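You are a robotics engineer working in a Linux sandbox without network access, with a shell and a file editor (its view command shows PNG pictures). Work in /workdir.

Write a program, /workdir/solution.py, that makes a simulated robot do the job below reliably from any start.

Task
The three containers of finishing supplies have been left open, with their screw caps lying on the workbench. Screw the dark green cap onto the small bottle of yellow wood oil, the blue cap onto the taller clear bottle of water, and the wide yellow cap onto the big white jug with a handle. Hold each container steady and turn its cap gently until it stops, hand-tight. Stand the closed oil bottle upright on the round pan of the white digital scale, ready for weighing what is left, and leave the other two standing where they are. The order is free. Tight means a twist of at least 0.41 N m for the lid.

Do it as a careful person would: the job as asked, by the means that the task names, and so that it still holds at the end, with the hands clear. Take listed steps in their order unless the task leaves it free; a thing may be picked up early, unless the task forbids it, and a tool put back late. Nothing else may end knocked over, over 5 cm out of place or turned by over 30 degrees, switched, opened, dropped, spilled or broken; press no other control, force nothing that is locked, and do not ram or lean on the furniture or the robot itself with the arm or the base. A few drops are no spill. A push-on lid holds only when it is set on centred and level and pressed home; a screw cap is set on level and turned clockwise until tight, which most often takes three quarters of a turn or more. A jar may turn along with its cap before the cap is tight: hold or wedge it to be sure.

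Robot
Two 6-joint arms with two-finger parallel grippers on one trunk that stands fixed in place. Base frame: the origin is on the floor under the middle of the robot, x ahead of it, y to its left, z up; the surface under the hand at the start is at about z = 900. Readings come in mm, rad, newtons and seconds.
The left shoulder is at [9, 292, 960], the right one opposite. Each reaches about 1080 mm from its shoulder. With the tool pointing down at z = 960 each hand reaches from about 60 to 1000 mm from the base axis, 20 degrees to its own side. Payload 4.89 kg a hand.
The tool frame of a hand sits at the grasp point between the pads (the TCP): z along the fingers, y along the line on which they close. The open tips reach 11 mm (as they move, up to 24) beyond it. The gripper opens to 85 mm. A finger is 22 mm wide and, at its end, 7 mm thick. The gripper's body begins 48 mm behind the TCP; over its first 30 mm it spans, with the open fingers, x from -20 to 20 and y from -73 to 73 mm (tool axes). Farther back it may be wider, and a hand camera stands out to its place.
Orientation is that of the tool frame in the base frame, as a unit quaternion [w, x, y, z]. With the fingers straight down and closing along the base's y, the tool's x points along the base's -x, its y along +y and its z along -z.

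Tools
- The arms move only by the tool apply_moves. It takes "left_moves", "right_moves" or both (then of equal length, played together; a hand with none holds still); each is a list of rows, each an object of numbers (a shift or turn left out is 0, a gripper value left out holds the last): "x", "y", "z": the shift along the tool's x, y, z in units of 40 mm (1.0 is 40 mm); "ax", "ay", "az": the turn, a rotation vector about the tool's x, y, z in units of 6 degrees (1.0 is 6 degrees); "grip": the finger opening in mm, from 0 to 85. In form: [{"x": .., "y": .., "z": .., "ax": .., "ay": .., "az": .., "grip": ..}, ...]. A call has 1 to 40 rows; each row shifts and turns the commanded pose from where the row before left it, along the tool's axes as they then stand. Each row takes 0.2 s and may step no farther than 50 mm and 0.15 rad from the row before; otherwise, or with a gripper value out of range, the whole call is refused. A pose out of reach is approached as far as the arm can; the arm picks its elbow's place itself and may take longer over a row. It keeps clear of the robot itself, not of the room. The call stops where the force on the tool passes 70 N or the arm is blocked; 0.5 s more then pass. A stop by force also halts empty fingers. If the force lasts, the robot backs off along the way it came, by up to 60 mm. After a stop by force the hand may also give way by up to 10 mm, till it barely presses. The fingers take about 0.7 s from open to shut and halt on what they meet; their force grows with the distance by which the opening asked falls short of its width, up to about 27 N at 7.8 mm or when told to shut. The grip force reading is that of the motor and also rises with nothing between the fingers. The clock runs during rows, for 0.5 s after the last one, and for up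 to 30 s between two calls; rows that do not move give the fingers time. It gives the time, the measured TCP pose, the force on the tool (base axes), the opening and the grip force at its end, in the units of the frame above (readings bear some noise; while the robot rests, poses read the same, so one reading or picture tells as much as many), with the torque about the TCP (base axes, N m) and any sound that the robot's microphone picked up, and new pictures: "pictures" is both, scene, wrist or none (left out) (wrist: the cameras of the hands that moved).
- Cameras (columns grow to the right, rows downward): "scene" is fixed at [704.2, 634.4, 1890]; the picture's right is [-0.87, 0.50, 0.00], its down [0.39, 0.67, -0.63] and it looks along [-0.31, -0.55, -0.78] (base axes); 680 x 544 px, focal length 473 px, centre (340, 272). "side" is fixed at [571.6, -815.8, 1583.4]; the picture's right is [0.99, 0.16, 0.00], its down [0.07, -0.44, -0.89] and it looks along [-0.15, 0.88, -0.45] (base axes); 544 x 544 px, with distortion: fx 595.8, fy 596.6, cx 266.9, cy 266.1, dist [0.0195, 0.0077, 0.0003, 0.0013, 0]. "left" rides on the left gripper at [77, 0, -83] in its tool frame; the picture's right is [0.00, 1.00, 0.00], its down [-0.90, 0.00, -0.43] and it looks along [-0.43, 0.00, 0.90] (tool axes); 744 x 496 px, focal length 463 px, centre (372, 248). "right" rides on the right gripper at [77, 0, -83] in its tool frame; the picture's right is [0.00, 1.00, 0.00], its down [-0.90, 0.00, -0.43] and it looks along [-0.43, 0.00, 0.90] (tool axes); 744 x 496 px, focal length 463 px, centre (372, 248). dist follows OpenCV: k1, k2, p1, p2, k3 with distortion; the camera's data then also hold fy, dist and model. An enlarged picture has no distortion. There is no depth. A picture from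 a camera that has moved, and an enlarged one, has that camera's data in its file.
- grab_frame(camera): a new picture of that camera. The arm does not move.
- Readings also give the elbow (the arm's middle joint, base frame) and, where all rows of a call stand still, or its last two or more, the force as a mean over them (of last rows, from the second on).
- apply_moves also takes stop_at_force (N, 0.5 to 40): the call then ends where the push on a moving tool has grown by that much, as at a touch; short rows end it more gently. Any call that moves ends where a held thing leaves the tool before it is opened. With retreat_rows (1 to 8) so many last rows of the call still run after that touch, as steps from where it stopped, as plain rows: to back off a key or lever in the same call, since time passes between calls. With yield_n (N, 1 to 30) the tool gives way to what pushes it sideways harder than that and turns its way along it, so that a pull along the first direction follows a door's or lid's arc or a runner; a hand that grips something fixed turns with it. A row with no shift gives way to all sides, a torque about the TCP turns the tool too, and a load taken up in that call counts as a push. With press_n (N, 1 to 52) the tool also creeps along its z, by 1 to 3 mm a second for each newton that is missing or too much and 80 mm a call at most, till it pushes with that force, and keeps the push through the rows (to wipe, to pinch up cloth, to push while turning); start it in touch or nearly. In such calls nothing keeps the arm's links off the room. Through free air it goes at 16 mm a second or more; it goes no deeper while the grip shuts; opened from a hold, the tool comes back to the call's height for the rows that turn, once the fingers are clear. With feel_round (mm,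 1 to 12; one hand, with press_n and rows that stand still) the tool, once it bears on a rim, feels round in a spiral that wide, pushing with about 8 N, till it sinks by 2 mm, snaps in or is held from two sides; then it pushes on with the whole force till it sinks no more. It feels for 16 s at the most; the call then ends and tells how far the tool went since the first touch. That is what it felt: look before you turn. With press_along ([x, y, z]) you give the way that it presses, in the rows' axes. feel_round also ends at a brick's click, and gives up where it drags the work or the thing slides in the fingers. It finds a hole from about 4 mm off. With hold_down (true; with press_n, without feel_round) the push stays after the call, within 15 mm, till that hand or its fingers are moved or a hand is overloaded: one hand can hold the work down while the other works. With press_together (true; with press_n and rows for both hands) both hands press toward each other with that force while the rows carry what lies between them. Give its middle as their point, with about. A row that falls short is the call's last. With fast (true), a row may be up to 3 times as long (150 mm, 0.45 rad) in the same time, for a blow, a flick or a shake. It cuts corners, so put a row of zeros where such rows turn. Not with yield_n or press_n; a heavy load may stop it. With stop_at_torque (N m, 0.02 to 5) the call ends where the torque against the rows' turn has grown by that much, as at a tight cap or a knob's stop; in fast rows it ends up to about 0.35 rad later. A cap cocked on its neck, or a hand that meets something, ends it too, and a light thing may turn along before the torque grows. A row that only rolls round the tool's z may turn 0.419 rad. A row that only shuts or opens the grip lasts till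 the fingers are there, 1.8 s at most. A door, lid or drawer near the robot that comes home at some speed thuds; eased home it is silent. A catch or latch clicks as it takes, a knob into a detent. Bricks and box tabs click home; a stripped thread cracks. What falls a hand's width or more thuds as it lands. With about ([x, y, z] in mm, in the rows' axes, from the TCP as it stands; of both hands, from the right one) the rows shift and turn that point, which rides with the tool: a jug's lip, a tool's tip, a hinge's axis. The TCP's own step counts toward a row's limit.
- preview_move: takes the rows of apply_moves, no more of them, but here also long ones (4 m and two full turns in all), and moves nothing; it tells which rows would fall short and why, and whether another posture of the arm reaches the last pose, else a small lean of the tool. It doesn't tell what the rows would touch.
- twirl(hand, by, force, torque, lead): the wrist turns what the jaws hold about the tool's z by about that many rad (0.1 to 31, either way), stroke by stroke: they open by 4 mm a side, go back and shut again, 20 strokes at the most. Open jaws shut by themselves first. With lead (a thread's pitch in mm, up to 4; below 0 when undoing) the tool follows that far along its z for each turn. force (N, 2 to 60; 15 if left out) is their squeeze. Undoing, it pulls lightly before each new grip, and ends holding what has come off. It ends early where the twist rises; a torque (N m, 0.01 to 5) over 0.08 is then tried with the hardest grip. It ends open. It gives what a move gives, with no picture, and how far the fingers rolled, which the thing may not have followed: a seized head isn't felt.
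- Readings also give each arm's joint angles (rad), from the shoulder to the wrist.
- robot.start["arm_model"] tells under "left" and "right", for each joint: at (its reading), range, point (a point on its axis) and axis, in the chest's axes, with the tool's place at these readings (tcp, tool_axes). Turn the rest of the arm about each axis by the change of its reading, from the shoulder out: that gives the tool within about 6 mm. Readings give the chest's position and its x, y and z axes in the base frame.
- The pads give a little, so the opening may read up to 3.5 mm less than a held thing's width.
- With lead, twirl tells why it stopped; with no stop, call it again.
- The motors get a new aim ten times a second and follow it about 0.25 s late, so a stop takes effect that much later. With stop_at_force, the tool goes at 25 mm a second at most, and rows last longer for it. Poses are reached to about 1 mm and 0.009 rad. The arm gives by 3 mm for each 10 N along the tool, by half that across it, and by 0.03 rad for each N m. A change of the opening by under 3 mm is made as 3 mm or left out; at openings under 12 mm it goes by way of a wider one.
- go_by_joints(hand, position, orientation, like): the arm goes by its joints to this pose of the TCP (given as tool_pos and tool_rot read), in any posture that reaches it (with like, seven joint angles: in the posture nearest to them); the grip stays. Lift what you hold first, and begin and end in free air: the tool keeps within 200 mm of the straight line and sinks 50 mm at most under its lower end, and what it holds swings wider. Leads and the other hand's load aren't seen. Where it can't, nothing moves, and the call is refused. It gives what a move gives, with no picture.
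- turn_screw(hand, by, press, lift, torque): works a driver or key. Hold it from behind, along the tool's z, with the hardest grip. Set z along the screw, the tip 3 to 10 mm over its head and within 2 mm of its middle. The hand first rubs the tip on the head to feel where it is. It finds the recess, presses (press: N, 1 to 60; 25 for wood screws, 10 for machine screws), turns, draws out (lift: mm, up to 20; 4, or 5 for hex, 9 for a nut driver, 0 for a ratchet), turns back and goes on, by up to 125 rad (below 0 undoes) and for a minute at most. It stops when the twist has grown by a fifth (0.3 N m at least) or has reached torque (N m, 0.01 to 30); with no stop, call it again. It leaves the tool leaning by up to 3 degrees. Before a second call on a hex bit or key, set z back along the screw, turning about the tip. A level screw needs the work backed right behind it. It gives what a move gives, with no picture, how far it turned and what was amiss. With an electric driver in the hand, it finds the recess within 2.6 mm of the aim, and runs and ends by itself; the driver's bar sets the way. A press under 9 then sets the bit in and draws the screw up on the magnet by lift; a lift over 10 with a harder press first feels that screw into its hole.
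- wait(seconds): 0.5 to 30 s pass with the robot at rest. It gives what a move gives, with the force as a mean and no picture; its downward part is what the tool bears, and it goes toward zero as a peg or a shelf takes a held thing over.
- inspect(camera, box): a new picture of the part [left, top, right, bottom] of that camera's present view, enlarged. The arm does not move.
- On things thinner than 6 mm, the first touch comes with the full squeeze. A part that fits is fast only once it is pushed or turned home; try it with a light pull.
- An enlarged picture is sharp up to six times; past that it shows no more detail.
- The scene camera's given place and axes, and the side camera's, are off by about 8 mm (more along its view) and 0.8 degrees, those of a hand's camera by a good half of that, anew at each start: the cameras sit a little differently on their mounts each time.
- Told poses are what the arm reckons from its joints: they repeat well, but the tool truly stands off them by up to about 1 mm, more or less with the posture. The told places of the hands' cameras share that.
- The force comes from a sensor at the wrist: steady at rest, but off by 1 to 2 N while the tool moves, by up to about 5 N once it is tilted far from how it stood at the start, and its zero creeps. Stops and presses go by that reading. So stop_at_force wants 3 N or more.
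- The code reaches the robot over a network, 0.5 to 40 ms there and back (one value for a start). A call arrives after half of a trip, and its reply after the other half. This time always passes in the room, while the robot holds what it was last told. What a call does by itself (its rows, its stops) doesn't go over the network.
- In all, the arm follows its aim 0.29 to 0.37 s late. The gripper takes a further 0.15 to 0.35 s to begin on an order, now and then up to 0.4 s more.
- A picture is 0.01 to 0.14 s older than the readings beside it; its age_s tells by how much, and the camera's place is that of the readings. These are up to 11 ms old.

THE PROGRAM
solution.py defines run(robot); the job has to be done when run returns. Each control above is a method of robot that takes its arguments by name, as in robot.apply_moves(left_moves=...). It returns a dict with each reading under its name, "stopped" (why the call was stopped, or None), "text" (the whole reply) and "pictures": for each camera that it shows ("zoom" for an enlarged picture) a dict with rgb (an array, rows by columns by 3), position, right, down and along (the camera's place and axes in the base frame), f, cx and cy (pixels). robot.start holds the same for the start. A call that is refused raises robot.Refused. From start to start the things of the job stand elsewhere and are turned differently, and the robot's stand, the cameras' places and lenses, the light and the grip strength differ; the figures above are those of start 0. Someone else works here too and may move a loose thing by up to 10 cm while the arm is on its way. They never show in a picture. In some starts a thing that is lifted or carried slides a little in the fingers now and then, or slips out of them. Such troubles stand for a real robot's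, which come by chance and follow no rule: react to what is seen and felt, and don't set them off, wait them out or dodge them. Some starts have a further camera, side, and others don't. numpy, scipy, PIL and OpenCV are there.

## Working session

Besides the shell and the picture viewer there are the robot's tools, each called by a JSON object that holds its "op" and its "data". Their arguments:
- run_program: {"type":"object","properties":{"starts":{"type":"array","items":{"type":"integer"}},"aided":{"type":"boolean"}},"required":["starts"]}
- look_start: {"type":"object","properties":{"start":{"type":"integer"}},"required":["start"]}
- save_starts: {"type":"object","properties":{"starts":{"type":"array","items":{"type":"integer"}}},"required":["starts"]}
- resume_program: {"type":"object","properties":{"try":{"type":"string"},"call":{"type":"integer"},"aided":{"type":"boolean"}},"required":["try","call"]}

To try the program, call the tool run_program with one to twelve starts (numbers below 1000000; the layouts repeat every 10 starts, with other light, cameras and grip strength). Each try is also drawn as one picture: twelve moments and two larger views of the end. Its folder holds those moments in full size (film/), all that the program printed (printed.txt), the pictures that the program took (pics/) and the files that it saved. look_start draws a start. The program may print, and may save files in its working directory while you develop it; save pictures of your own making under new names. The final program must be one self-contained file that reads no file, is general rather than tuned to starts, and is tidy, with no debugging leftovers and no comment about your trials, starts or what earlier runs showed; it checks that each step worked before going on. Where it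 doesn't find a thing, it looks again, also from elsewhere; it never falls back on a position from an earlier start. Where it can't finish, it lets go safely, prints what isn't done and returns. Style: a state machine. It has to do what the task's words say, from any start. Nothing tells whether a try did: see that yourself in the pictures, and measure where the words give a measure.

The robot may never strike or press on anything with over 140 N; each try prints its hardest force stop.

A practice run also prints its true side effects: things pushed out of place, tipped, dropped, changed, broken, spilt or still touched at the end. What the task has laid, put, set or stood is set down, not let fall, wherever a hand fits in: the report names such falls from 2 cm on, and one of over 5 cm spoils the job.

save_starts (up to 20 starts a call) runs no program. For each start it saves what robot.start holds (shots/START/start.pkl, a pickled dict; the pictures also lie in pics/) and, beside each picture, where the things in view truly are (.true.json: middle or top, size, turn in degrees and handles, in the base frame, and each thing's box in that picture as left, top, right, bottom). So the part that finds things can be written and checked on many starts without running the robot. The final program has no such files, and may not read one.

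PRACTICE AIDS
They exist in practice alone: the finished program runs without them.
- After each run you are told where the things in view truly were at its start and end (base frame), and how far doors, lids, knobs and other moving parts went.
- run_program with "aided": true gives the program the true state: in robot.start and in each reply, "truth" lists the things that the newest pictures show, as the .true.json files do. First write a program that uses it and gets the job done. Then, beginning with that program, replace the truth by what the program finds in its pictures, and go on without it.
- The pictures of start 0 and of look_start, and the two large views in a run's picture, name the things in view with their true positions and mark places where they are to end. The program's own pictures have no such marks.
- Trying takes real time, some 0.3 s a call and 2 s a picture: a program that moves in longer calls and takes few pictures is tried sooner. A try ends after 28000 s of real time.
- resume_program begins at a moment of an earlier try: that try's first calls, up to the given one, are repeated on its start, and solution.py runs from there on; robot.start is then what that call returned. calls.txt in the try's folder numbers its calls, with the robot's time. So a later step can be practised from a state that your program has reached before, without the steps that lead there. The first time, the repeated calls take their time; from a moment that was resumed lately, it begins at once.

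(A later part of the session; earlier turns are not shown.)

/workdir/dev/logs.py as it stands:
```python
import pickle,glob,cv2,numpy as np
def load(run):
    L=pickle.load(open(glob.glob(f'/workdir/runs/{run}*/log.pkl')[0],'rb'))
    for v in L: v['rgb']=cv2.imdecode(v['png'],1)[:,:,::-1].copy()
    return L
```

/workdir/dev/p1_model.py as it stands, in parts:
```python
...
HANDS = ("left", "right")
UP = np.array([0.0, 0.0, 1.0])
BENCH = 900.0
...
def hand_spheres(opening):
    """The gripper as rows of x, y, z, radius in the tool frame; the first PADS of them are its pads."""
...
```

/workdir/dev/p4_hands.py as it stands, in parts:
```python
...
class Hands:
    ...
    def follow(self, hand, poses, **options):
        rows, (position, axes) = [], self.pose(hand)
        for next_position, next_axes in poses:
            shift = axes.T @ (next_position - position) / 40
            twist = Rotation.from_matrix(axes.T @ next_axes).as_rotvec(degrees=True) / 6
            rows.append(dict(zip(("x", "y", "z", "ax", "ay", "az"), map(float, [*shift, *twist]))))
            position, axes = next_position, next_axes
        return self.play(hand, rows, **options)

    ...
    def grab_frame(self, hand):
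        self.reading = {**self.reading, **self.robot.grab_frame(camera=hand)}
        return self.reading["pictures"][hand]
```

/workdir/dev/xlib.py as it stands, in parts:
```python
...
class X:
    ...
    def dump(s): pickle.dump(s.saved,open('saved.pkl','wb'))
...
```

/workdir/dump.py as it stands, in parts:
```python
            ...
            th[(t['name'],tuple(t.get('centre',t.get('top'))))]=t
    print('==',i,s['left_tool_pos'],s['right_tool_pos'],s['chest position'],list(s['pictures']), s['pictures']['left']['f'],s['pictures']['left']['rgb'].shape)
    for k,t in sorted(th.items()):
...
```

View /workdir/dev/tmp/s.png

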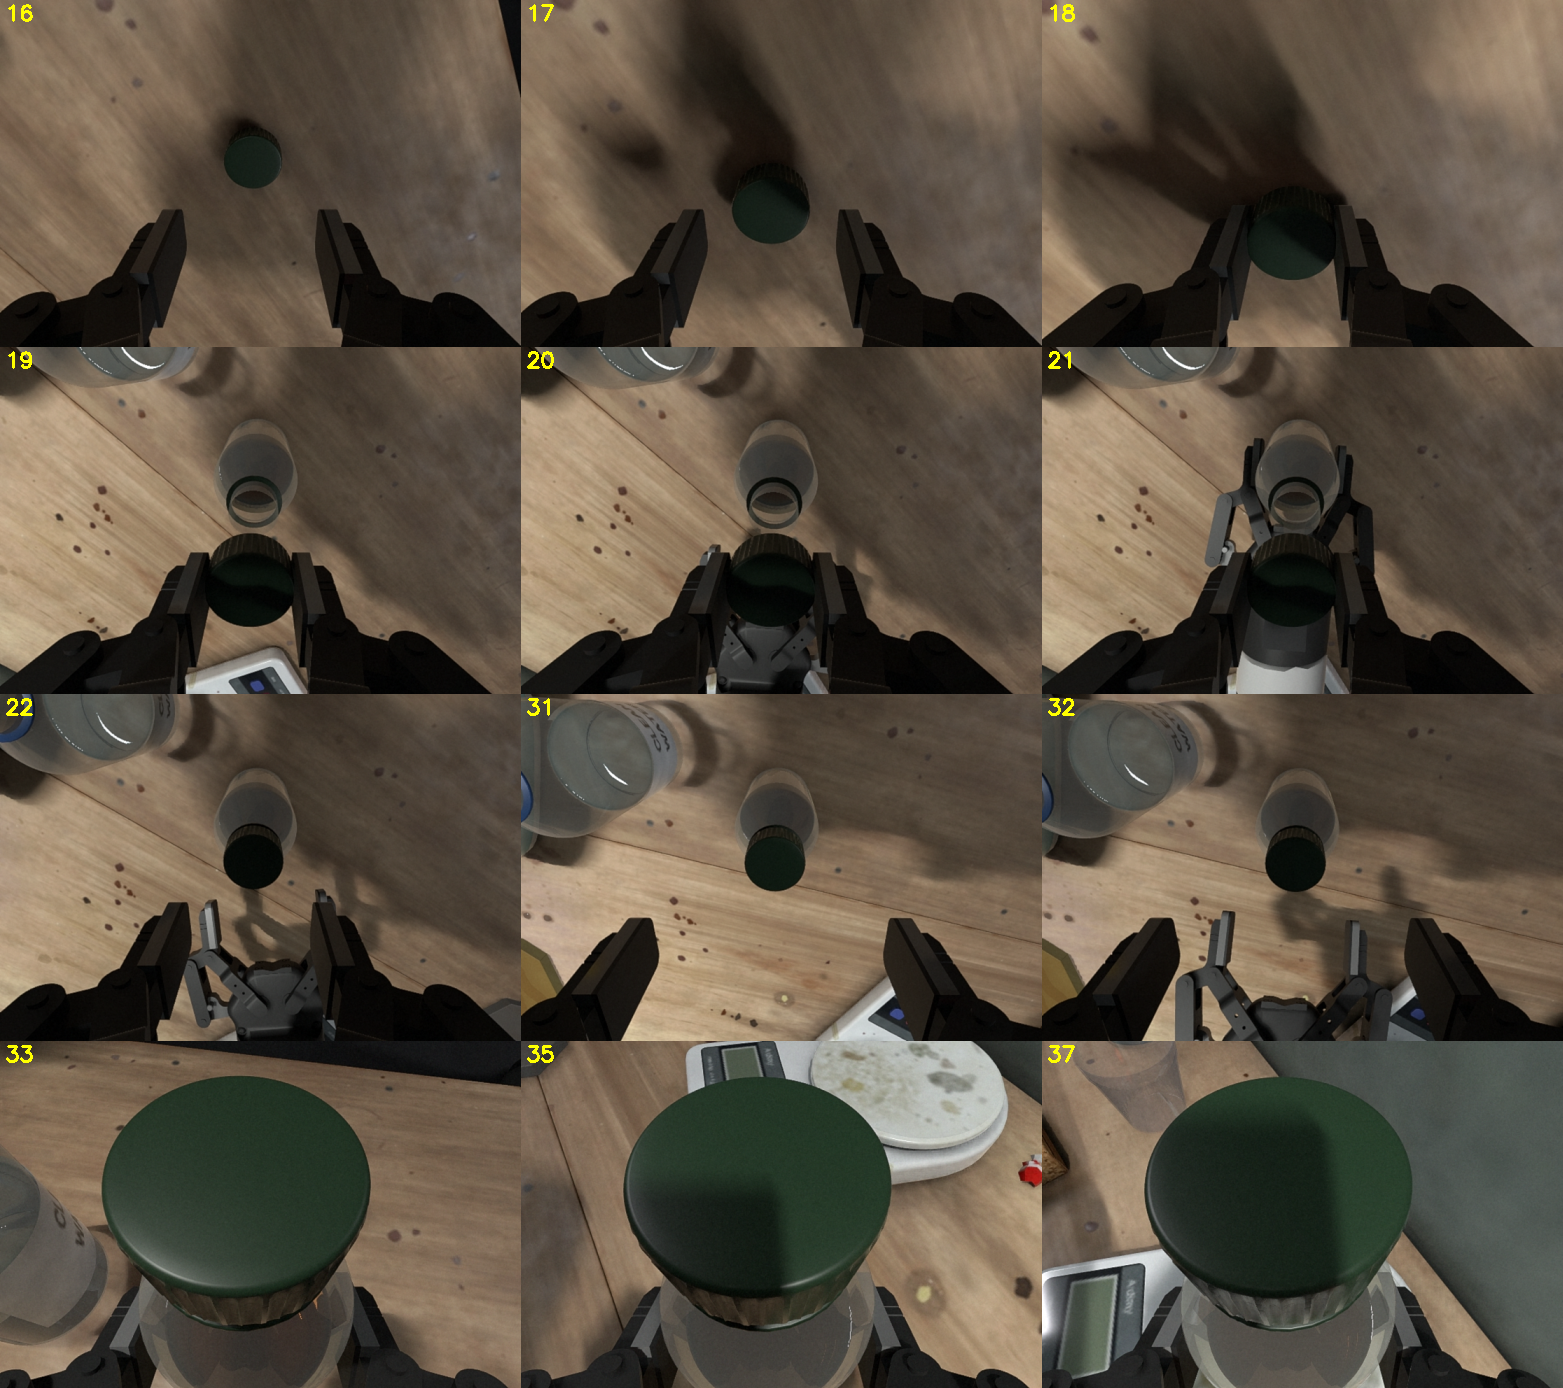

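```bash
cd /workdir/dev; python - <<'E'
import pickle,numpy as np,cv2,json
ims=[]
for s in range(20):
    st=pickle.load(open(f'../shots/{s}/start.pkl','rb'))
    out=[]
    for k,p in st['pictures'].items():
        out.append(f"{k} {p['rgb'].shape[1]}x{p['rgb'].shape[0]} f{p['f']:.0f} {p.get('model','')} {np.round(p['dist'],3) if 'dist' in p else ''}")
    from scipy.spatial.transform import Rotation as R
    M=R.from_quat(np.roll(st['left_tool_rot'],-1)).as_matrix(); p=st['pictures']['left']
    print(s,' | '.join(out), np.round(M.T@(p['position']-np.array(st['left_tool_pos'])),1), np.round(M.T@p['along'],3))
    for h in ('right','left'):
        im=cv2.resize(st['pictures'][h]['rgb'][:,:,::-1],(372,248),interpolation=cv2.INTER_AREA); cv2.putText(im,f'{s}{h[0]}',(5,20),0,0.6,(0,255,255),2); ims.append(im)
cv2.imwrite('tmp/a.png',np.vstack([np.hstack(ims[k:k+4]) for k in range(0,20,4)]))
cv2.imwrite('tmp/b.png',np.vstack([np.hstack(ims[k:k+4]) for k in range(20,40,4)]))
E
```

```text
0 scene 680x544 f473   | right 744x496 f463   | left 744x496 f463   | side 544x544 f596 radial [0.02  0.008 0.    0.001 0.   ] [ 76.3  -0.3 -82.7] [-0.43   0.     0.903]
1 scene 680x544 f514   | right 744x496 f463   | left 744x496 f463   | side 544x544 f625 radial [0.02  0.008 0.    0.001 0.   ] [ 76.3  -0.5 -82.3] [-0.432 -0.     0.902]
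2 scene 680x544 f448   | right 744x496 f463   | left 744x496 f463   | side 544x544 f404 radial [0.02  0.008 0.    0.001 0.   ] [ 77.7   0.  -82.5] [-0.431 -0.001  0.902]
3 scene 680x544 f418   | right 744x496 f463   | left 744x496 f463   | side 544x544 f487 radial [0.02  0.008 0.    0.001 0.   ] [ 76.6  -1.  -82.6] [-0.43  -0.     0.903]
4 scene 680x544 f681   | right 744x496 f463   | left 744x496 f463   | side 544x544 f408 radial [0.02  0.008 0.    0.001 0.   ] [ 77.1   0.7 -82.3] [-0.429  0.001  0.903]
5 scene 680x544 f431   | right 744x496 f463   | left 744x496 f463   | side 544x544 f466 radial [0.02  0.008 0.    0.001 0.   ] [ 76.6  -0.9 -82.6] [-0.43  -0.002  0.903]
6 scene 680x544 f591   | right 744x496 f463   | left 744x496 f463   | side 544x544 f413 radial [0.02  0.008 0.    0.001 0.   ] [ 76.3  -0.6 -82.5] [-0.43   0.002  0.903]
7 scene 680x544 f450   | right 744x496 f463   | left 744x496 f463   | side 544x544 f572 radial [0.02  0.008 0.    0.001 0.   ] [ 77.1  -0.8 -82.4] [-0.43  -0.     0.903]
8 scene 680x544 f747   | right 744x496 f463   | left 744x496 f463   | side 544x544 f560 radial [0.02  0.008 0.    0.001 0.   ] [ 77.   -0.5 -82.5] [-0.43   0.001  0.903]
9 scene 680x544 f494   | right 744x496 f463   | left 744x496 f463   | side 544x544 f573 radial [0.02  0.008 0.    0.001 0.   ] [ 77.   -0.9 -82.7] [-0.43   0.001  0.903]
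10 scene 680x544 f526   | right 744x496 f463   | left 744x496 f463   | side 544x544 f734 radial [0.02  0.008 0.    0.001 0.   ] [ 76.3  -0.3 -82.4] [-0.431 -0.001  0.902]
11 scene 680x544 f546   | right 744x496 f463   | left 744x496 f463   | side 544x544 f664 radial [0.02  0.008 0.    0.001 0.   ] [ 77.4  -0.2 -82.6] [-0.43   0.001  0.903]
12 scene 680x544 f472   | right 744x496 f463   | left 744x496 f463   | side 544x544 f734 radial [0.02  0.008 0.    0.001 0.   ] [ 76.2  -0.3 -82.5] [-0.429  0.001  0.903]
13 scene 680x544 f584   | right 744x496 f463   | left 744x496 f463   | side 544x544 f475 radial [0.02  0.008 0.    0.001 0.   ] [ 75.6  -0.1 -82.8] [-0.428  0.001  0.904]
14 scene 680x544 f428   | right 744x496 f463   | left 744x496 f463   | side 544x544 f680 radial [0.02  0.008 0.    0.001 0.   ] [ 76.8  -0.6 -82.8] [-0.431  0.001  0.903]
15 scene 680x544 f657   | right 744x496 f463   | left 744x496 f463   | side 544x544 f734 radial [0.02  0.008 0.    0.001 0.   ] [ 76.5  -0.2 -82.7] [-0.429  0.     0.904]
16 scene 680x544 f664   | right 744x496 f463   | left 744x496 f463   | side 544x544 f402 radial [0.02  0.008 0.    0.001 0.   ] [ 76.   -0.3 -82.6] [-0.43   0.001  0.903]
17 scene 680x544 f699   | right 744x496 f463   | left 744x496 f463   | side 544x544 f426 radial [0.02  0.008 0.    0.001 0.   ] [ 76.9   0.6 -82.1] [-0.432  0.     0.902]
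18 scene 680x544 f605   | right 744x496 f463   | left 744x496 f463   | side 544x544 f499 radial [0.02  0.008 0.    0.001 0.   ] [ 77.2   0.6 -82.5] [-0.43  -0.001  0.903]
19 scene 680x544 f531   | right 744x496 f463   | left 744x496 f463   | side 544x544 f512 radial [0.02  0.008 0.    0.001 0.   ] [ 76.1   0.7 -82.5] [-0.43   0.     0.903]
```

View /workdir/dev/tmp/a.png

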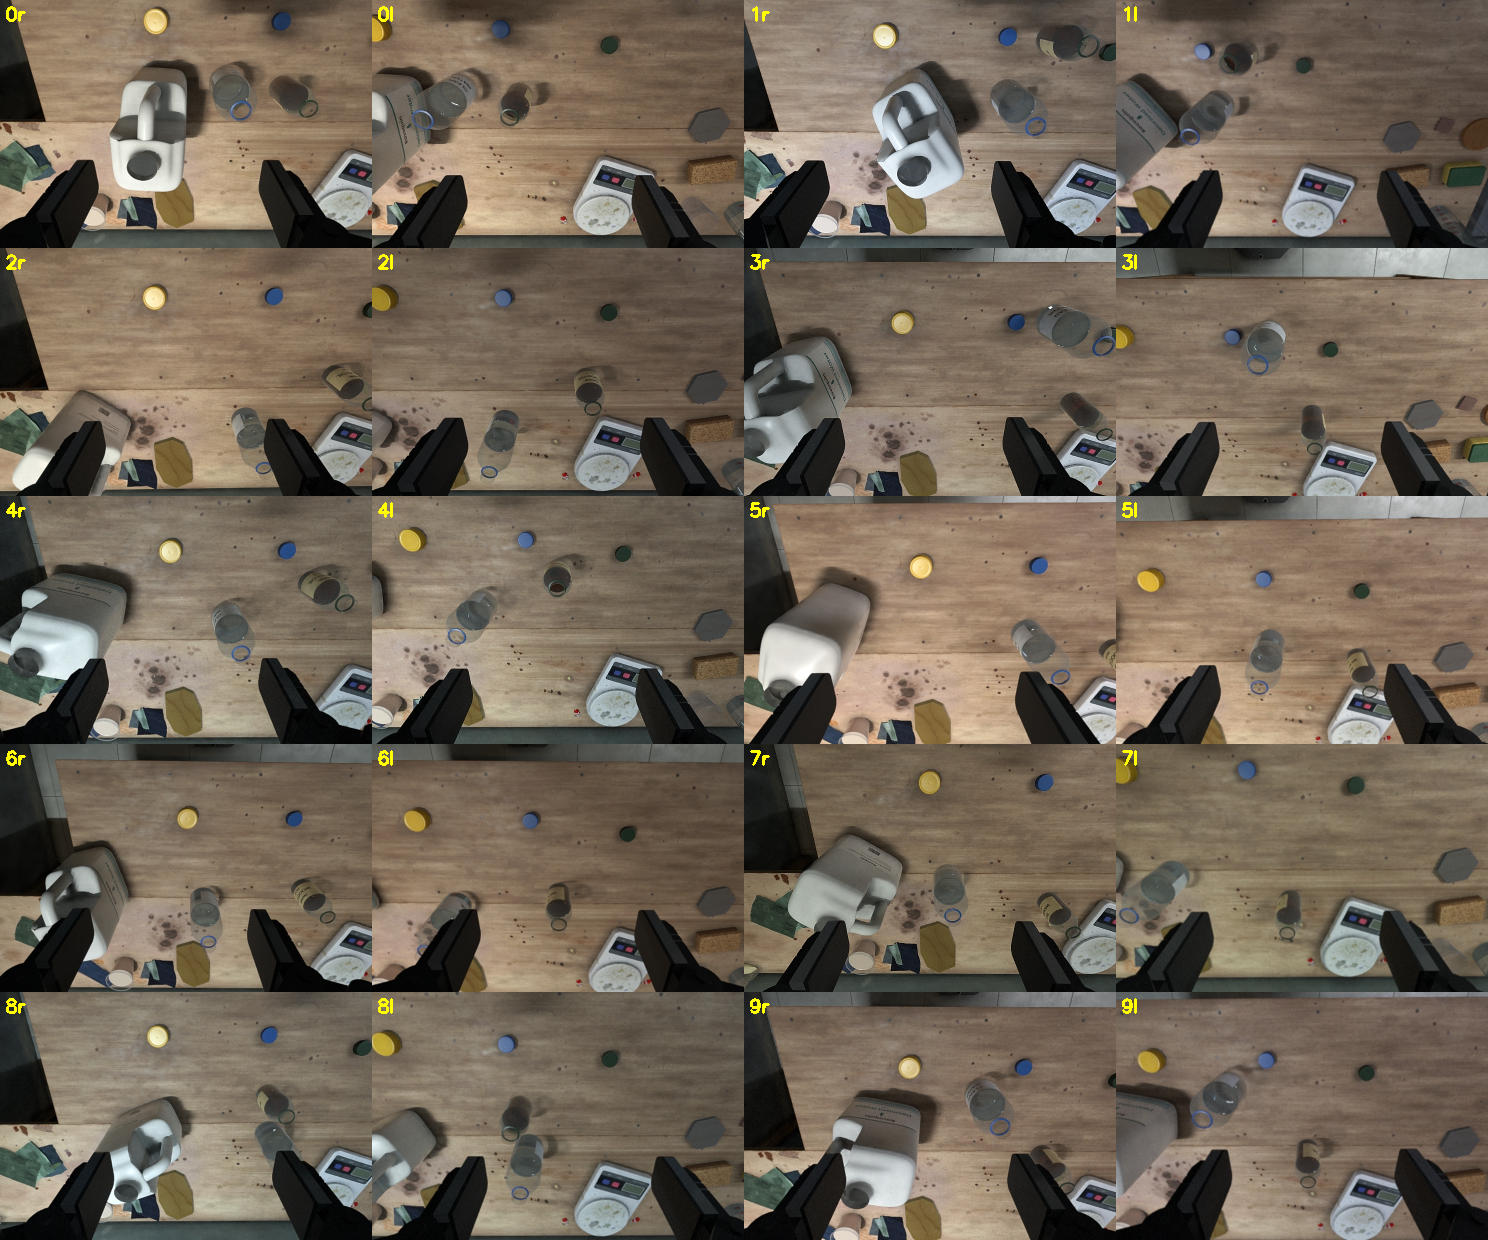

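View /workdir/dev/tmp/b.png

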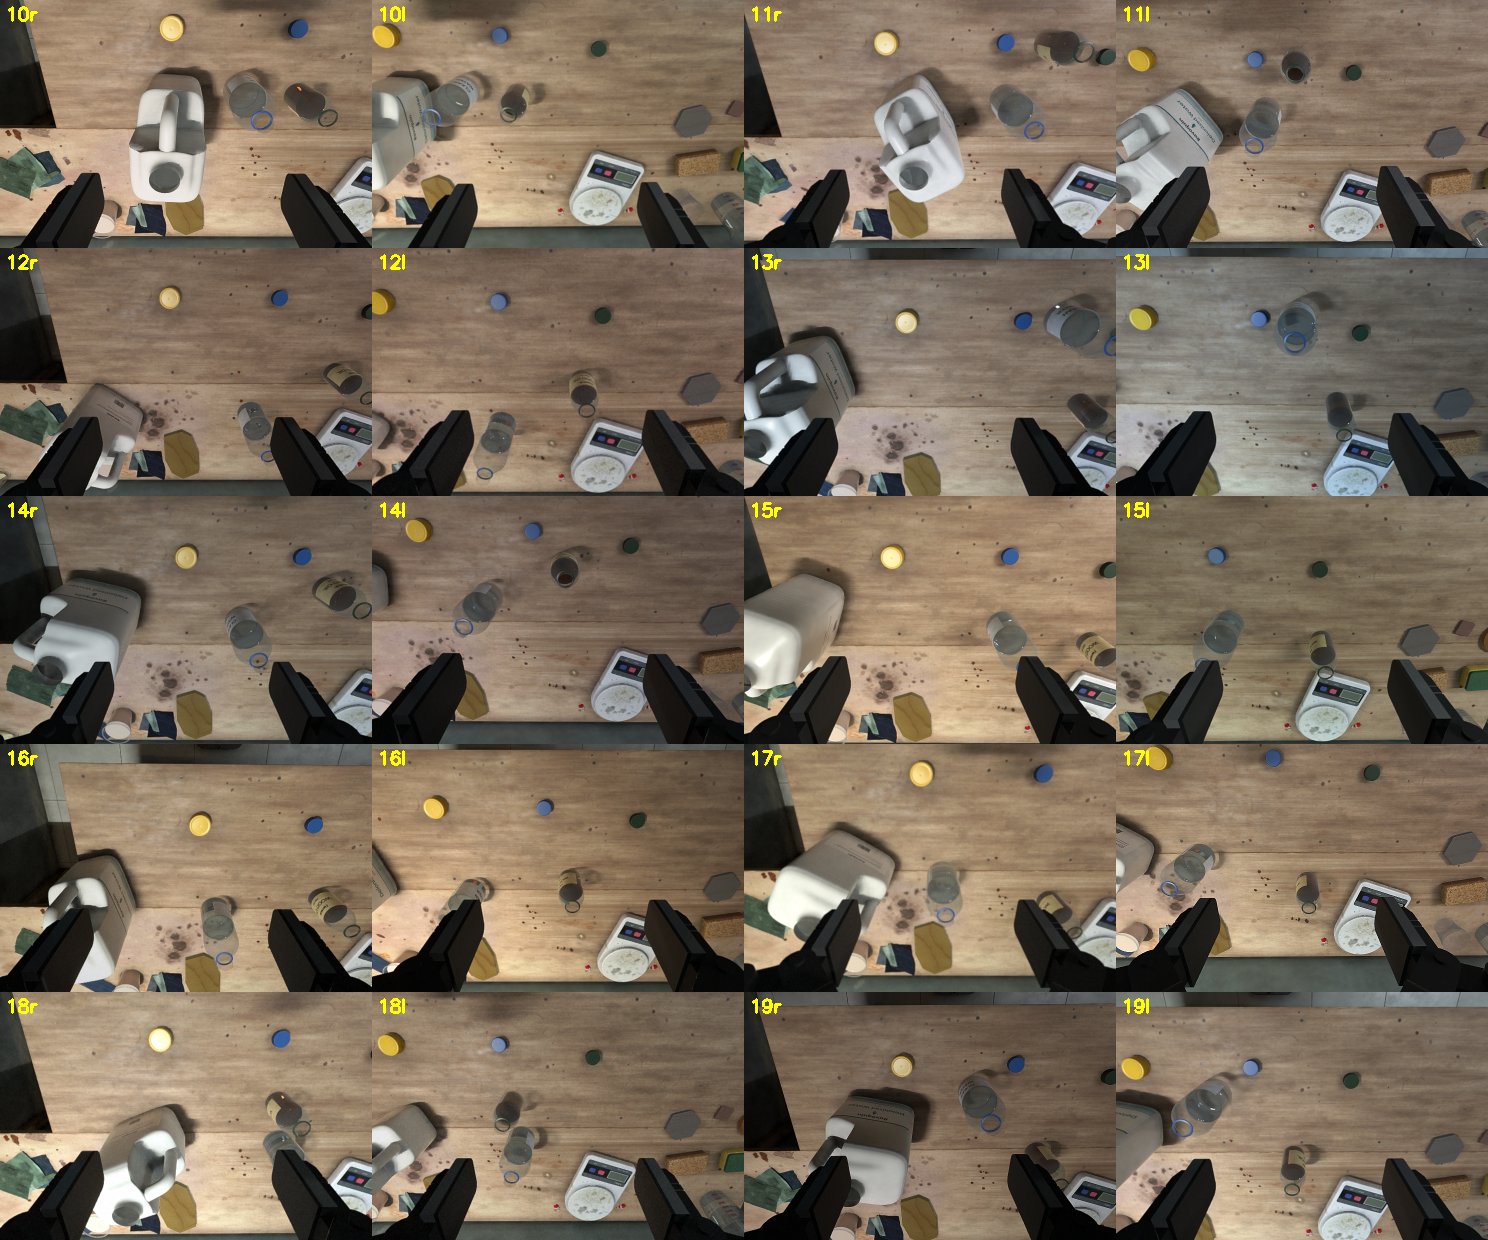

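```bash
cd /workdir/dev; cat > p3a_view.py <<'E'


# ---------------------------------------------------------------- pictures

class View:
    """A picture from a hand's camera. The mount is the camera's error: a shift and a turn in its own axes."""

    def __init__(self, picture, mount, fingers):
        self.told = np.array(picture["position"]), np.column_stack([picture[k] for k in ("right", "down", "along")])
        self.focal, self.centre = picture["f"], np.array([picture["cx"], picture["cy"]]) - 0.5
        self.logs = np.log(picture["rgb"].astype(np.float32) + 8)
        self.remount(mount)
        self.hidden = np.zeros(self.logs.shape[:2], np.uint8)
        centres, radii = fingers
        for pixel, radius, depth in zip(self.pixels(centres), radii, (centres - self.place) @ self.axes[:, 2]):
            if depth > 2 * radius:
                cv2.circle(self.hidden, tuple(map(int, pixel)), int(self.focal * radius / depth), 1, -1)

    def remount(self, mount):
        place, axes = self.told
        self.place, self.axes = place + axes @ mount[:3], axes @ Rotation.from_rotvec(mount[3:]).as_matrix()

    def pixels(self, points):
        local = (points - self.place) @ self.axes
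        return self.centre + self.focal * local[..., :2] / np.maximum(local[..., 2:], 1.0)

    def on_level(self, pixels, z):
        """Where the rays through these pixels meet the level z."""
        rays = np.insert((pixels - self.centre) / self.focal, 2, 1.0, axis=-1) @ self.axes.T
        return self.place + rays * (z - self.place[2]) / np.minimum(rays[..., 2:], -0.05)

    def shade(self, weights, blur=0.7):
        """A weighted sum of the logarithms of red, green and blue; NaN where the fingers are in the way."""
        image = cv2.GaussianBlur(self.logs @ np.float32(weights), (0, 0), blur)
        return np.where(self.hidden, np.nan, image)

    def sample(self, image, points):
        """The image's values at an array of points; NaN outside the picture."""
        pixels = self.pixels(points).astype(np.float32).reshape(-1, points.shape[-2], 2)
        return cv2.remap(image, pixels, None, cv2.INTER_LINEAR, borderValue=np.nan).reshape(points.shape[:-1])


def grid(low, high, step, z):
    """Points on the level z, in rows of equal y."""
    x, y = np.meshgrid(np.arange(low[0], high[0], step), np.arange(low[1], high[1], step))
    return np.dstack([x, y, np.full(x.shape, z)])


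def wood_matches(views):
    """Spots of the bench's grain that two views both show, as (view, pixels, other view, pixels)."""
    below = np.mean([view.place[:2] for view in views], axis=0)
    points = grid(below - [200, 400], below + [520, 400], 1.0, BENCH)
    grains = []
    for view in views:
        image = view.sample(view.shade(GREY), points)
        seen = np.isfinite(image)
        image = np.where(seen, image, np.nanmean(image)).astype(np.float32)
        grain = np.tanh(12 * (cv2.GaussianBlur(image, (0, 0), 1.0) - cv2.GaussianBlur(image, (0, 0), 5.0)))
        grains.append((grain, cv2.erode(seen.astype(np.uint8), np.ones((61, 61)), borderValue=0)))
    half, reach, matches = 20, 24, []
    for (first, (grain, seen)), (second, (other_grain, other_seen)) in itertools.combinations(zip(views, grains), 2):
        shared = np.pad((seen & other_seen)[half + reach:-half - reach, half + reach:-half - reach], half + reach)
        corners, pairs = cv2.goodFeaturesToTrack(grain, 150, 0.01, 24, mask=shared, blockSize=15), []
        for column, row in [] if corners is None else corners[:, 0].astype(int):
            patch = grain[row - half:row + half + 1, column - half:column + half + 1]
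            area = other_grain[row - half - reach:row + half + reach + 1, column - half - reach:column + half + reach + 1]
            likeness = cv2.matchTemplate(area, patch, cv2.TM_CCOEFF_NORMED)
            _, best, _, (i, j) = cv2.minMaxLoc(likeness)
            if best > 0.6 and 0 < min(i, j) and max(i, j) < 2 * reach:
                shift = [i - reach + summit(likeness[j, i - 1:i + 2]), j - reach + summit(likeness[j - 1:j + 2, i]), 0]
                pairs.append((points[row, column], points[row, column] + shift))
        if pairs:
            here, there = np.swapaxes(pairs, 0, 1)
            matches.append((first, first.pixels(here), second, second.pixels(there)))
    return matches


def summit(values):
    """Where a parabola through three values peaks, from the middle one."""
    return 0.5 * (values[0] - values[2]) / min(values[0] - 2 * values[1] + values[2], -1e-9)


def fit_mount(views):
    """The mount with which these views agree about the bench's grain, and the number of spots that bear it out."""
    usual = np.array([4.0, 4.0, 4.0, 0.008, 0.008, 0.008])

    def misfit(scaled):
        for view in views:
            view.remount(scaled * usual)
        gaps = [(first.on_level(here, BENCH) - second.on_level(there, BENCH))[:, :2].ravel()
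                for first, here, second, there in matches]
        return np.concatenate([*gaps, 0.3 * scaled])

    scaled = np.zeros(6)
    for tolerances in ((3.0, 1.0), (0.4,)):
        matches = wood_matches(views)
        for tolerance in tolerances:
            scaled = least_squares(misfit, scaled, loss="cauchy", f_scale=tolerance).x
        gaps = np.hypot(*misfit(scaled)[:-6].reshape(-1, 2).T)
    return scaled * usual, int(np.sum(gaps < 1.0))


GREY = (1 / 3, 1 / 3, 1 / 3)
E
cat > vlib.py <<'E'
import pickle,time,sys,os
from logs import load
exec(open('p1_model.py').read()+open('p3a_view.py').read())
if os.path.exists('p3b_find.py'): exec(open('p3b_find.py').read())
def mkview(v,mount=np.zeros(6),load=()):
    s=np.vstack([hand_spheres(v['width']),*load]); pos,axes=v['pose']
    return View(v,mount,(pos+s[:,:3]@axes.T,s[:,3]))
def startviews(s):
    st=pickle.load(open(f'../shots/{s}/start.pkl','rb')); out=[]
    for h in HANDS:
        out.append(dict(st['pictures'][h],hand=h,width=85,pose=(np.array(st[h+'_tool_pos']),Rotation.from_quat(np.roll(st[h+'_tool_rot'],-1)).as_matrix())))
    return out
E
cat > t1.py <<'E'
from vlib import *
L=load('011')
for hand,sets in (('left',[[0,1,2,3],[0,1,3],[0,1,2],[10,12,14,0,1],[0,1,2,3,10,12,14]]),('right',[[4,5,6,7],[4,5,7],[4,5,6],[11,13,15,4,5],[4,5,6,7,11,13,15]])):
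    for idx in sets:
        t=time.time(); views=[mkview(L[i]) for i in idx]; m,n=fit_mount(views)
        # error of a point 130 below tcp as seen in the first view
        v=views[0]; pos,axes=L[idx[0]]['pose']; P=pos+axes@[0,0,90]; v.remount(np.zeros(6)); px=v.pixels(P); v.remount(m); Q=v.on_level(px,P[2])
        print(hand,idx,np.round(m[:3],2),np.round(np.degrees(m[3:]),2),n,'near',np.round(axes.T@(Q-P),2),'%.1fs'%(time.time()-t))
ims=[]
for i in (0,16,19):
    v=mkview(L[i]); im=L[i]['rgb'][:,:,::-1].copy(); im[v.hidden>0]//=2; im[v.hidden>0,2]+=100; ims.append(cv2.resize(im,None,fx=.6,fy=.6))
cv2.imwrite('tmp/s.png',np.hstack(ims))
E
python t1.py
```

```text
left [0, 1, 2, 3] [ 3.69 -3.45 -0.27] [0.41 0.27 0.08] 575 near [5.23 4.59 0.01] 0.6s
left [0, 1, 3] [ 4.06 -2.8  -1.18] [0.44 0.22 0.15] 281 near [4.68 4.79 0.01] 0.3s
left [0, 1, 2] [-0.05 -4.32  2.73] [ 0.43  1.49 -2.61] 292 near [6.26 4.47 0.01] 0.4s
left [10, 12, 14, 0, 1] [ 3.52 -2.75  0.79] [ 0.51  0.32 -0.02] 833 near [ 4.82  4.53 -0.04] 0.8s
left [0, 1, 2, 3, 10, 12, 14] [ 3.42 -3.23  0.75] [ 0.46  0.32 -0.01] 1802 near [5.14 4.48 0.01] 1.4s
right [4, 5, 6, 7] [ 4.89  4.8  -5.8 ] [ 0.03 -0.32  0.1 ] 451 near [-5.    3.81  0.01] 0.5s
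right [4, 5, 7] [ 4.52  4.43 -6.22] [-0.01 -0.28  0.09] 224 near [-4.74  3.55  0.01] 0.3s
right [4, 5, 6] [ 4.59  5.26 -6.06] [ 0.07 -0.2  -0.17] 242 near [-5.35  3.89  0.01] 0.3s
right [11, 13, 15, 4, 5] [ 3.9   2.68 -1.14] [-0.02 -0.23  0.07] 757 near [-3.    3.14  0.01] 0.7s
right [4, 5, 6, 7, 11, 13, 15] [ 3.62  3.44 -2.14] [ 0.01 -0.2   0.07] 1538 near [-3.68  2.96  0.01] 1.4s
```

View /workdir/dev/tmp/s.png

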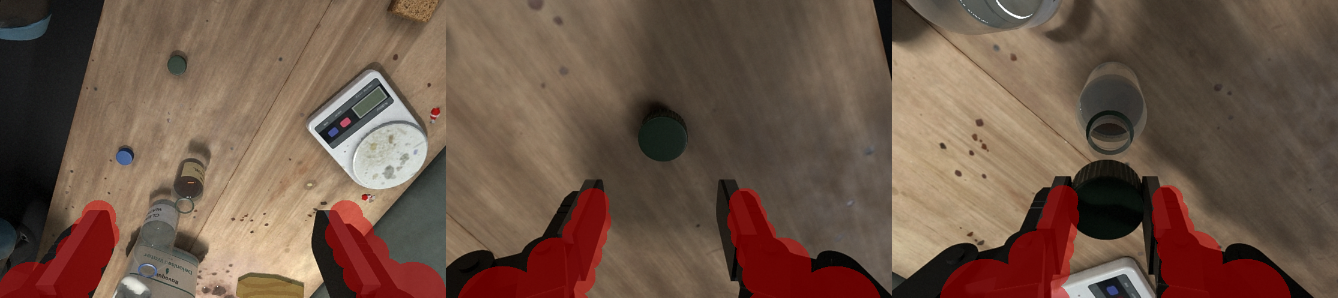

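```bash
cd /workdir/dev; cat > p3b_find.py <<'E'


# ---------------------------------------------------------------- finding things

# For each colour, the weights of red, green and blue that make it stand out, and by how much it usually does.
COLOURS = {"green": ((-1.5, 1.0, 0.0), 0.35), "blue": ((-1.25, 0.0, 1.0), 0.45), "yellow": ((0.6, 0.65, -1.0), 0.35),
           "dark": ((-1 / 3, -1 / 3, -1 / 3), 0.6), "white": ((-0.2, 0.0, 0.9), 0.15)}


@dataclass
class Mark:
    """A level circle by which a thing is seen: a thin ring, or the top of a solid with a wall of that depth."""
    colour: str
    radius: float
    height: float
    wall: float = None


def spokes(count):
    angles = np.linspace(0, 2 * np.pi, count, endpoint=False)
    return np.column_stack([np.cos(angles), np.sin(angles), np.zeros(count)])


def roundness(view, image, mark, centres):
    """For each of a grid of centres, about the share of the mark's outline that shows there."""
    usual, total, directions = COLOURS[mark.colour][1], 0.0, spokes(24)
    for spoke in directions:
        def value(offset, drop=0.0):
            return view.sample(image, centres + np.float32((mark.radius + offset) * spoke - drop * UP))

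        if mark.wall is None:
            contrast = 2 * (value(0) - np.maximum(value(-4.5), value(4.5)))
        else:
            contrast = value(-2.5) - np.fmin(value(2.5), value(2.5, mark.wall))
        total = total + np.nan_to_num(np.clip(contrast / usual, -0.5, 1))
    return total / len(directions)


def candidates(view, image, mark, z, low, high, count=3):
    """The likeliest centres of a mark between two corners, as (roundness, centre)."""
    rows, columns = image.shape
    corners = view.on_level(np.array([(0, 0), (columns, 0), (0, rows), (columns, rows)]), z)[:, :2]
    centres = grid(np.maximum(low, corners.min(axis=0)), np.minimum(high, corners.max(axis=0)), 2.0, z)
    if min(centres.shape) < 3 or view.place[2] < z + 50:
        return []
    scores, found = roundness(view, image, mark, centres), []
    for _ in range(count):
        best = np.unravel_index(scores.argmax(), scores.shape)
        found.append((scores[best], centres[best]))
        scores[np.linalg.norm(centres - centres[best], axis=2) < mark.radius] = -1
    return found


def refine(view, image, mark, centre):
    """Fits the mark's circle to its edge, or to the middle of its ring; a wall's side counts little."""
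    directions, offsets = spokes(72), np.linspace(-6, 6, 61)
    for _ in range(3):
        profile = view.sample(image, centre + (mark.radius + offsets[None, :, None]) * directions[:, None])
        if mark.wall is None:
            strength = profile[:, 13:-13] - (profile[:, :-26] + profile[:, 26:]) / 2
            places, trust = offsets[13:-13], 1.0
        else:
            strength = profile[:, 10:-16] - profile[:, 16:-10]
            away = (centre - view.place)[:2] / (view.place - centre)[2]
            places, trust = offsets[13:-13], np.where(directions[:, :2] @ away * mark.wall > -0.8, 1.0, 0.1)
        strength = np.nan_to_num(strength)
        edges = places[strength.argmax(axis=1)]
        weights = trust * np.clip(strength.max(axis=1) / COLOURS[mark.colour][1], 1e-3, 0.5)
        shift = np.zeros(2)
        for tolerance in (2.0, 1.0, 0.6):
            firm = np.sqrt(weights / (1 + ((edges - directions[:, :2] @ shift) / tolerance) ** 2))
            shift = np.linalg.lstsq(directions[:, :2] * firm[:, None], edges * firm, rcond=None)[0]
        centre = centre + [*shift, 0.0]
    return centre
E
cat > t2.py <<'E'
from vlib import *
import json
MK={'green':Mark('green',17,16,16),'blue':Mark('blue',17,16,16),'yellow':Mark('yellow',24,22,22),'oil':Mark('green',15.2,131),'water':Mark('blue',15.2,171),'jug':Mark('dark',21,268,22),'pan':Mark('white',74,37,7)}
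def truth(s):
    T={}
    for c in ('scene','left','right','side'):
        for t in json.load(open(f'../shots/{s}/pics/000_{c}.true.json'))['things']:
            n=t['name']; c=np.array(t.get('centre',t.get('top'))[:2])
            k='oil' if 'oil' in n else 'water' if 'clean' in n else 'jug' if 'jug' in n else 'pan' if 'pan' in n else 'yellow' if t['size'][0]>40 else 'green' if c[1]>200 else 'blue'
            T[k]=c; T[k+'_yaw']=t['yaw']
    return T
if __name__=='__main__':
  R={k:[] for k in MK}; t0=time.time()
  for s in range(20):
    T=truth(s)
    for v in startviews(s):
        view=mkview(v)
        for k,m in MK.items():
            im=view.shade(COLOURS[m.colour][0]); z=BENCH+m.height
            c=candidates(view,im,m,z,(150,-650),(1000,650))
            vis=np.isfinite(view.sample(im,np.array([*T[k],z])+(m.radius+3)*spokes(24)[None])).mean()
            good=[sc for sc,p in c if np.linalg.norm(p[:2]-T[k])<25]; bad=[(sc,p) for sc,p in c if np.linalg.norm(p[:2]-T[k])>=25]
            R[k].append((f"{s}{v['hand'][0]}",vis,good[0] if good else 0,*(bad[0] if bad else (0,0))))
  print((time.time()-t0)/40)
  for k,r in R.items():
    print(k,'true(vis>.95):',[(a[0],round(float(a[2]),2)) for a in sorted([a for a in r if a[1]>0.95],key=lambda a:a[2])[:7]],'n',sum(a[1]>.95 for a in r))
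    print('   false:',[(a[0],round(float(a[3]),2),a[4][:2].round().tolist()) for a in sorted(r,key=lambda a:-a[3])[:4]])
E
sed -i 's/return np.dstack(\[x, y, np.full(x.shape, z)\])/return np.dstack([x, y, np.full(x.shape, z)]).astype(np.float32)/' p3a_view.py; python t2.py
```

```text
Traceback (most recent call last):
  File "/workdir/dev/t2.py", line 21, in <module>
    vis=np.isfinite(view.sample(im,np.array([*T[k],z])+(m.radius+3)*spokes(24)[None])).mean()
                                              ~^^^
KeyError: 'blue'
```

```bash
cd /workdir/dev; python - <<'E'
import re
s=open('t2.py').read()
s=s.replace("    return T\n","    d=T['pan']-[781,292]; T['green']=d+[330,270]; T['blue']=d+[300,50]; T['yellow']=d+[300,-200]\n    return T\n")
open('t2.py','w').write(s)
E
python t2.py
```

```text
3.5598040878772736
green true(vis>.95): [('8r', 0.91), ('0l', 1.0), ('1l', 1.0), ('2l', 1.0), ('3l', 1.0), ('4l', 1.0), ('5l', 1.0)] n 21
   false: [('0l', 1.0, [305.0, 43.0]), ('0r', 1.0, [297.0, 42.0]), ('1r', 1.0, [345.0, 86.0]), ('2r', 1.0, [354.0, 42.0])]
blue true(vis>.95): [('0l', 1.0), ('0r', 1.0), ('1l', 1.0), ('1r', 1.0), ('2l', 1.0), ('2r', 1.0), ('3l', 1.0)] n 40
   false: [('2l', 1.0, [374.0, 270.0]), ('4l', 1.0, [382.0, 268.0]), ('13l', 1.0, [427.0, 273.0]), ('14l', 1.0, [372.0, 269.0])]
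yellow true(vis>.95): [('18r', 0.94), ('16l', 0.98), ('6l', 0.99), ('16r', 0.99), ('9l', 1.0), ('18l', 1.0), ('0r', 1.0)] n 31
   false: [('5r', 0.89, [705.0, 224.0]), ('10r', 0.85, [507.0, 14.0]), ('16r', 0.83, [812.0, -70.0]), ('13l', 0.79, [791.0, 322.0])]
oil true(vis>.95): [('11l', 0.29), ('14l', 0.54), ('18l', 0.59), ('17r', 0.64), ('8l', 0.65), ('4l', 0.66), ('10l', 0.67)] n 31
   false: [('17r', 0.95, [559.0, -145.0]), ('18l', 0.95, [632.0, 74.0]), ('4r', 0.94, [529.0, -61.0]), ('9r', 0.88, [481.0, -26.0])]
water true(vis>.95): [('0l', 0.83), ('2r', 0.87), ('1l', 0.89), ('10l', 0.9), ('13l', 0.98), ('12l', 1.0), ('0r', 1.0)] n 30
   false: [('10r', 0.67, [424.0, 58.0]), ('2l', 0.54, [510.0, 221.0]), ('8r', 0.53, [473.0, 54.0]), ('1r', 0.5, [346.0, 153.0])]
jug true(vis>.95): [('14r', 0.7), ('18r', 0.87), ('8r', 0.91), ('11r', 0.93), ('1r', 0.99), ('0r', 1.0), ('10r', 1.0)] n 7
   false: [('15r', 0.92, [608.0, -141.0]), ('2r', 0.91, [579.0, -207.0]), ('11r', 0.91, [593.0, -143.0]), ('17r', 0.9, [539.0, -223.0])]
pan true(vis>.95): [('18l', 0.76), ('16l', 0.84), ('4l', 0.9), ('1l', 0.92), ('7l', 0.94), ('14l', 0.95), ('0l', 0.95)] n 12
   false: [('19l', 0.73, [764.0, 312.0]), ('13l', 0.73, [772.0, 310.0]), ('2l', 0.72, [715.0, 307.0]), ('12r', 0.7, [723.0, 300.0])]
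```

```bash
cd /workdir/dev; python - <<'E'
s=open('p3a_view.py').read()
a=s.index('def grid('); b=s.index('def wood_matches')
s=s[:a].rstrip('\n')+'''

    def flat(self, image, corner, size, z):
        """The image as it lies on the level z, a pixel to the mm: columns run along x from the corner, rows along y."""
        lens = np.array([[self.focal, 0, self.centre[0]], [0, self.focal, self.centre[1]], [0, 0, 1]])
        mapping = lens @ self.axes.T @ np.column_stack([[1, 0, 0], [0, 1, 0], [*corner, z] - self.place])
        return cv2.warpPerspective(image, mapping, tuple(size), flags=cv2.INTER_LINEAR | cv2.WARP_INVERSE_MAP,
                                   borderValue=np.nan)


'''+s[b:]
s=s.replace('''    below = np.mean([view.place[:2] for view in views], axis=0)
    points = grid(below - [200, 400], below + [520, 400], 1.0, BENCH)
''','''    corner = np.mean([view.place[:2] for view in views], axis=0) - [220, 420]
''').replace("image = view.sample(view.shade(GREY), points)","image = view.flat(view.shade(GREY), corner, (720, 840), BENCH)")
s=s.replace("                pairs.append((points[row, column], points[row, column] + shift))","                spot = np.array([*corner + [column, row], BENCH])\n                pairs.append((spot, spot + shift))")
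open('p3a_view.py','w').write(s)
s=open('p3b_find.py').read()
a=s.index('def roundness('); b=s.index('def refine')
s=s[:a]+'''def candidates(view, image, mark, z, low, high, count=4):
    """The likeliest centres of a mark between two corners, as (about the share of its outline that shows, centre)."""
    rows, columns = image.shape
    corners = view.on_level(np.array([(0, 0), (columns, 0), (0, rows), (columns, rows)]), z)[:, :2]
    low, high = np.maximum(low, corners.min(axis=0)), np.minimum(high, corners.max(axis=0))
    if min(high - low) < 6 or view.place[2] < z + 50:
        return []
    size, margin = (high - low).astype(int), int(mark.radius) + 6
    top, bottom = (view.flat(image, low - margin, size + 2 * margin, z - drop) for drop in (0, mark.wall or 0))
    shares = []
    for spoke in spokes(24):
        def value(level, offset):
            i, j = np.round(margin + (mark.radius + offset) * spoke[:2]).astype(int)
            return level[j:j + size[1]:2, i:i + size[0]:2]

        if mark.wall is None:
            contrast = 2 * (value(top, 0) - np.maximum(value(top, -4.5), value(top, 4.5)))
        else:
            contrast = value(top, -2.5) - np.fmin(value(top, 2.5), value(bottom, 2.5))
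        shares.append(np.nan_to_num(np.clip(contrast / COLOURS[mark.colour][1], -0.5, 1)))
    scores, found = np.mean(shares, axis=0), []
    for _ in range(count):
        _, best, _, spot = cv2.minMaxLoc(scores)
        found.append((best, np.array([*low + 2 * np.array(spot), z])))
        cv2.circle(scores, spot, int(mark.radius / 2), -1, -1)
    return found


'''+s[b:]
open('p3b_find.py','w').write(s)
E
cat > t3.py <<'E'
from t2 import *
import matplotlib; matplotlib.use('Agg'); import matplotlib.pyplot as plt
E
python -c "import matplotlib" ; python t1.py | head -3
cat > t3.py <<'E'
from t2 import *
R={k:[] for k in MK}; t0=time.time()
def tint(view,mark,c,wood):
    pts=c+np.array([mark.radius] if mark.wall is None else [0.3*mark.radius,0.7*mark.radius])[:,None,None]*spokes(36)[None]
    l=np.array([view.sample(np.ascontiguousarray(view.logs[...,i]),pts).ravel() for i in range(3)]).T
    r,g,b=np.nanmedian(l,axis=0)-wood
    return round(float(g-r),2),round(float(b-g),2),round(float(g),2)
for s in range(20):
    T=truth(s)
    for v in startviews(s):
        view=mkview(v); wood=np.median(view.logs[view.hidden==0],axis=0)
        for k,m in MK.items():
            im=view.shade(COLOURS[m.colour][0]); z=BENCH+m.height
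            for sc,p in candidates(view,im,m,z,(150,-650),(1000,650)):
                if sc<0.55: continue
                p=refine(view,im,m,p)
                R[k].append((f"{s}{v['hand'][0]}",np.linalg.norm(p[:2]-T[k])<22,round(sc,2),tint(view,m,p,wood),p[:2].round().tolist()))
print((time.time()-t0)/40)
pickle.dump(R,open('tmp/R.pkl','wb'))
for k,r in R.items():
    t=np.array([a[3] for a in r if a[1]]); print(k,len(t),'true tint min',t.min(0),'max',t.max(0))
    lo,hi=t.min(0)-[.08,.08,1],t.max(0)+[.08,.08,1]
    print('   false in range:',[(a[0],a[2],a[3],a[4]) for a in sorted(r,key=lambda a:-a[2]) if not a[1] and np.all(a[3]>=lo) and np.all(a[3]<=hi)][:5])
E
python t3.py
```

```text
left [0, 1, 2, 3] [ 3.74 -3.48 -0.22] [0.41 0.27 0.08] 595 near [5.26 4.62 0.01] 0.6s
left [0, 1, 3] [ 4.17 -2.78 -1.14] [0.45 0.2  0.15] 284 near [4.67 4.87 0.01] 0.3s
left [0, 1, 2] [-0.27 -4.39  2.67] [ 0.43  1.55 -2.73] 297 near [6.32 4.44 0.01] 0.3s
0.28043980002403257
green 22 true tint min [ 0.32 -0.07 -0.84] max [ 0.47  0.05 -0.5 ]
   false in range: [('15r', 0.87, (0.34, -0.02, -0.45), [803.0, -547.0]), ('17r', 0.75, (0.34, -0.02, -0.37), [703.0, -592.0])]
blue 40 true tint min [ 0.25  0.34 -0.75] max [0.71 0.69 0.41]
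   false in range: [('7r', 0.93, (0.26, 0.34, -0.49), [868.0, -459.0]), ('1r', 0.87, (0.39, 0.28, -0.59), [642.0, -488.0]), ('6l', 0.87, (0.27, 0.66, -0.54), [757.0, 332.0]), ('8r', 0.87, (0.36, 0.27, -0.62), [649.0, -516.0]), ('9l', 0.87, (0.3, 0.64, -0.72), [744.0, 299.0])]
yellow 38 true tint min [-0.06 -1.06  0.21] max [0.12 0.07 0.71]
   false in range: [('5r', 0.88, (-0.01, -0.02, -0.05), [712.0, 231.0]), ('10r', 0.8, (-0.02, 0.01, -0.17), [503.0, 7.0]), ('16r', 0.8, (0.01, 0.04, 0.16), [811.0, -73.0]), ('2r', 0.75, (0.05, -0.01, 0.12), [873.0, 106.0]), ('19r', 0.72, (-0.02, 0.03, -0.12), [546.0, 3.0])]
oil 33 true tint min [ 0.09 -0.12 -0.86] max [ 0.35  0.07 -0.35]
   false in range: []
water 33 true tint min [ 0.22  0.38 -0.59] max [ 0.5   0.58 -0.04]
   false in range: []
jug 8 true tint min [ 0.15  0.11 -0.6 ] max [ 0.2   0.16 -0.29]
   false in range: [('8r', 0.91, (0.18, 0.1, -0.53), [562.0, -228.0]), ('4r', 0.8, (0.16, 0.12, -0.56), [456.0, -376.0]), ('16l', 0.78, (0.22, 0.11, -0.67), [645.0, 286.0]), ('5r', 0.76, (0.16, 0.11, -0.32), [507.0, -334.0]), ('16l', 0.75, (0.09, 0.12, -0.07), [455.0, 23.0])]
pan 18 true tint min [0.16 0.13 0.43] max [0.2  0.17 0.65]
   false in range: [('19l', 0.74, (0.2, 0.2, -0.1), [766.0, 313.0]), ('13l', 0.73, (0.14, 0.2, -0.23), [771.0, 313.0]), ('3l', 0.7, (0.27, 0.1, -0.2), [773.0, 312.0]), ('9l', 0.67, (0.18, 0.14, 0.5), [860.0, 298.0]), ('2r', 0.64, (0.11, 0.12, 0.07), [798.0, -297.0])]Traceback (most recent call last):
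  File "<string>", line 1, in <module>
    import matplotlib
ModuleNotFoundError: No module named 'matplotlib'
```

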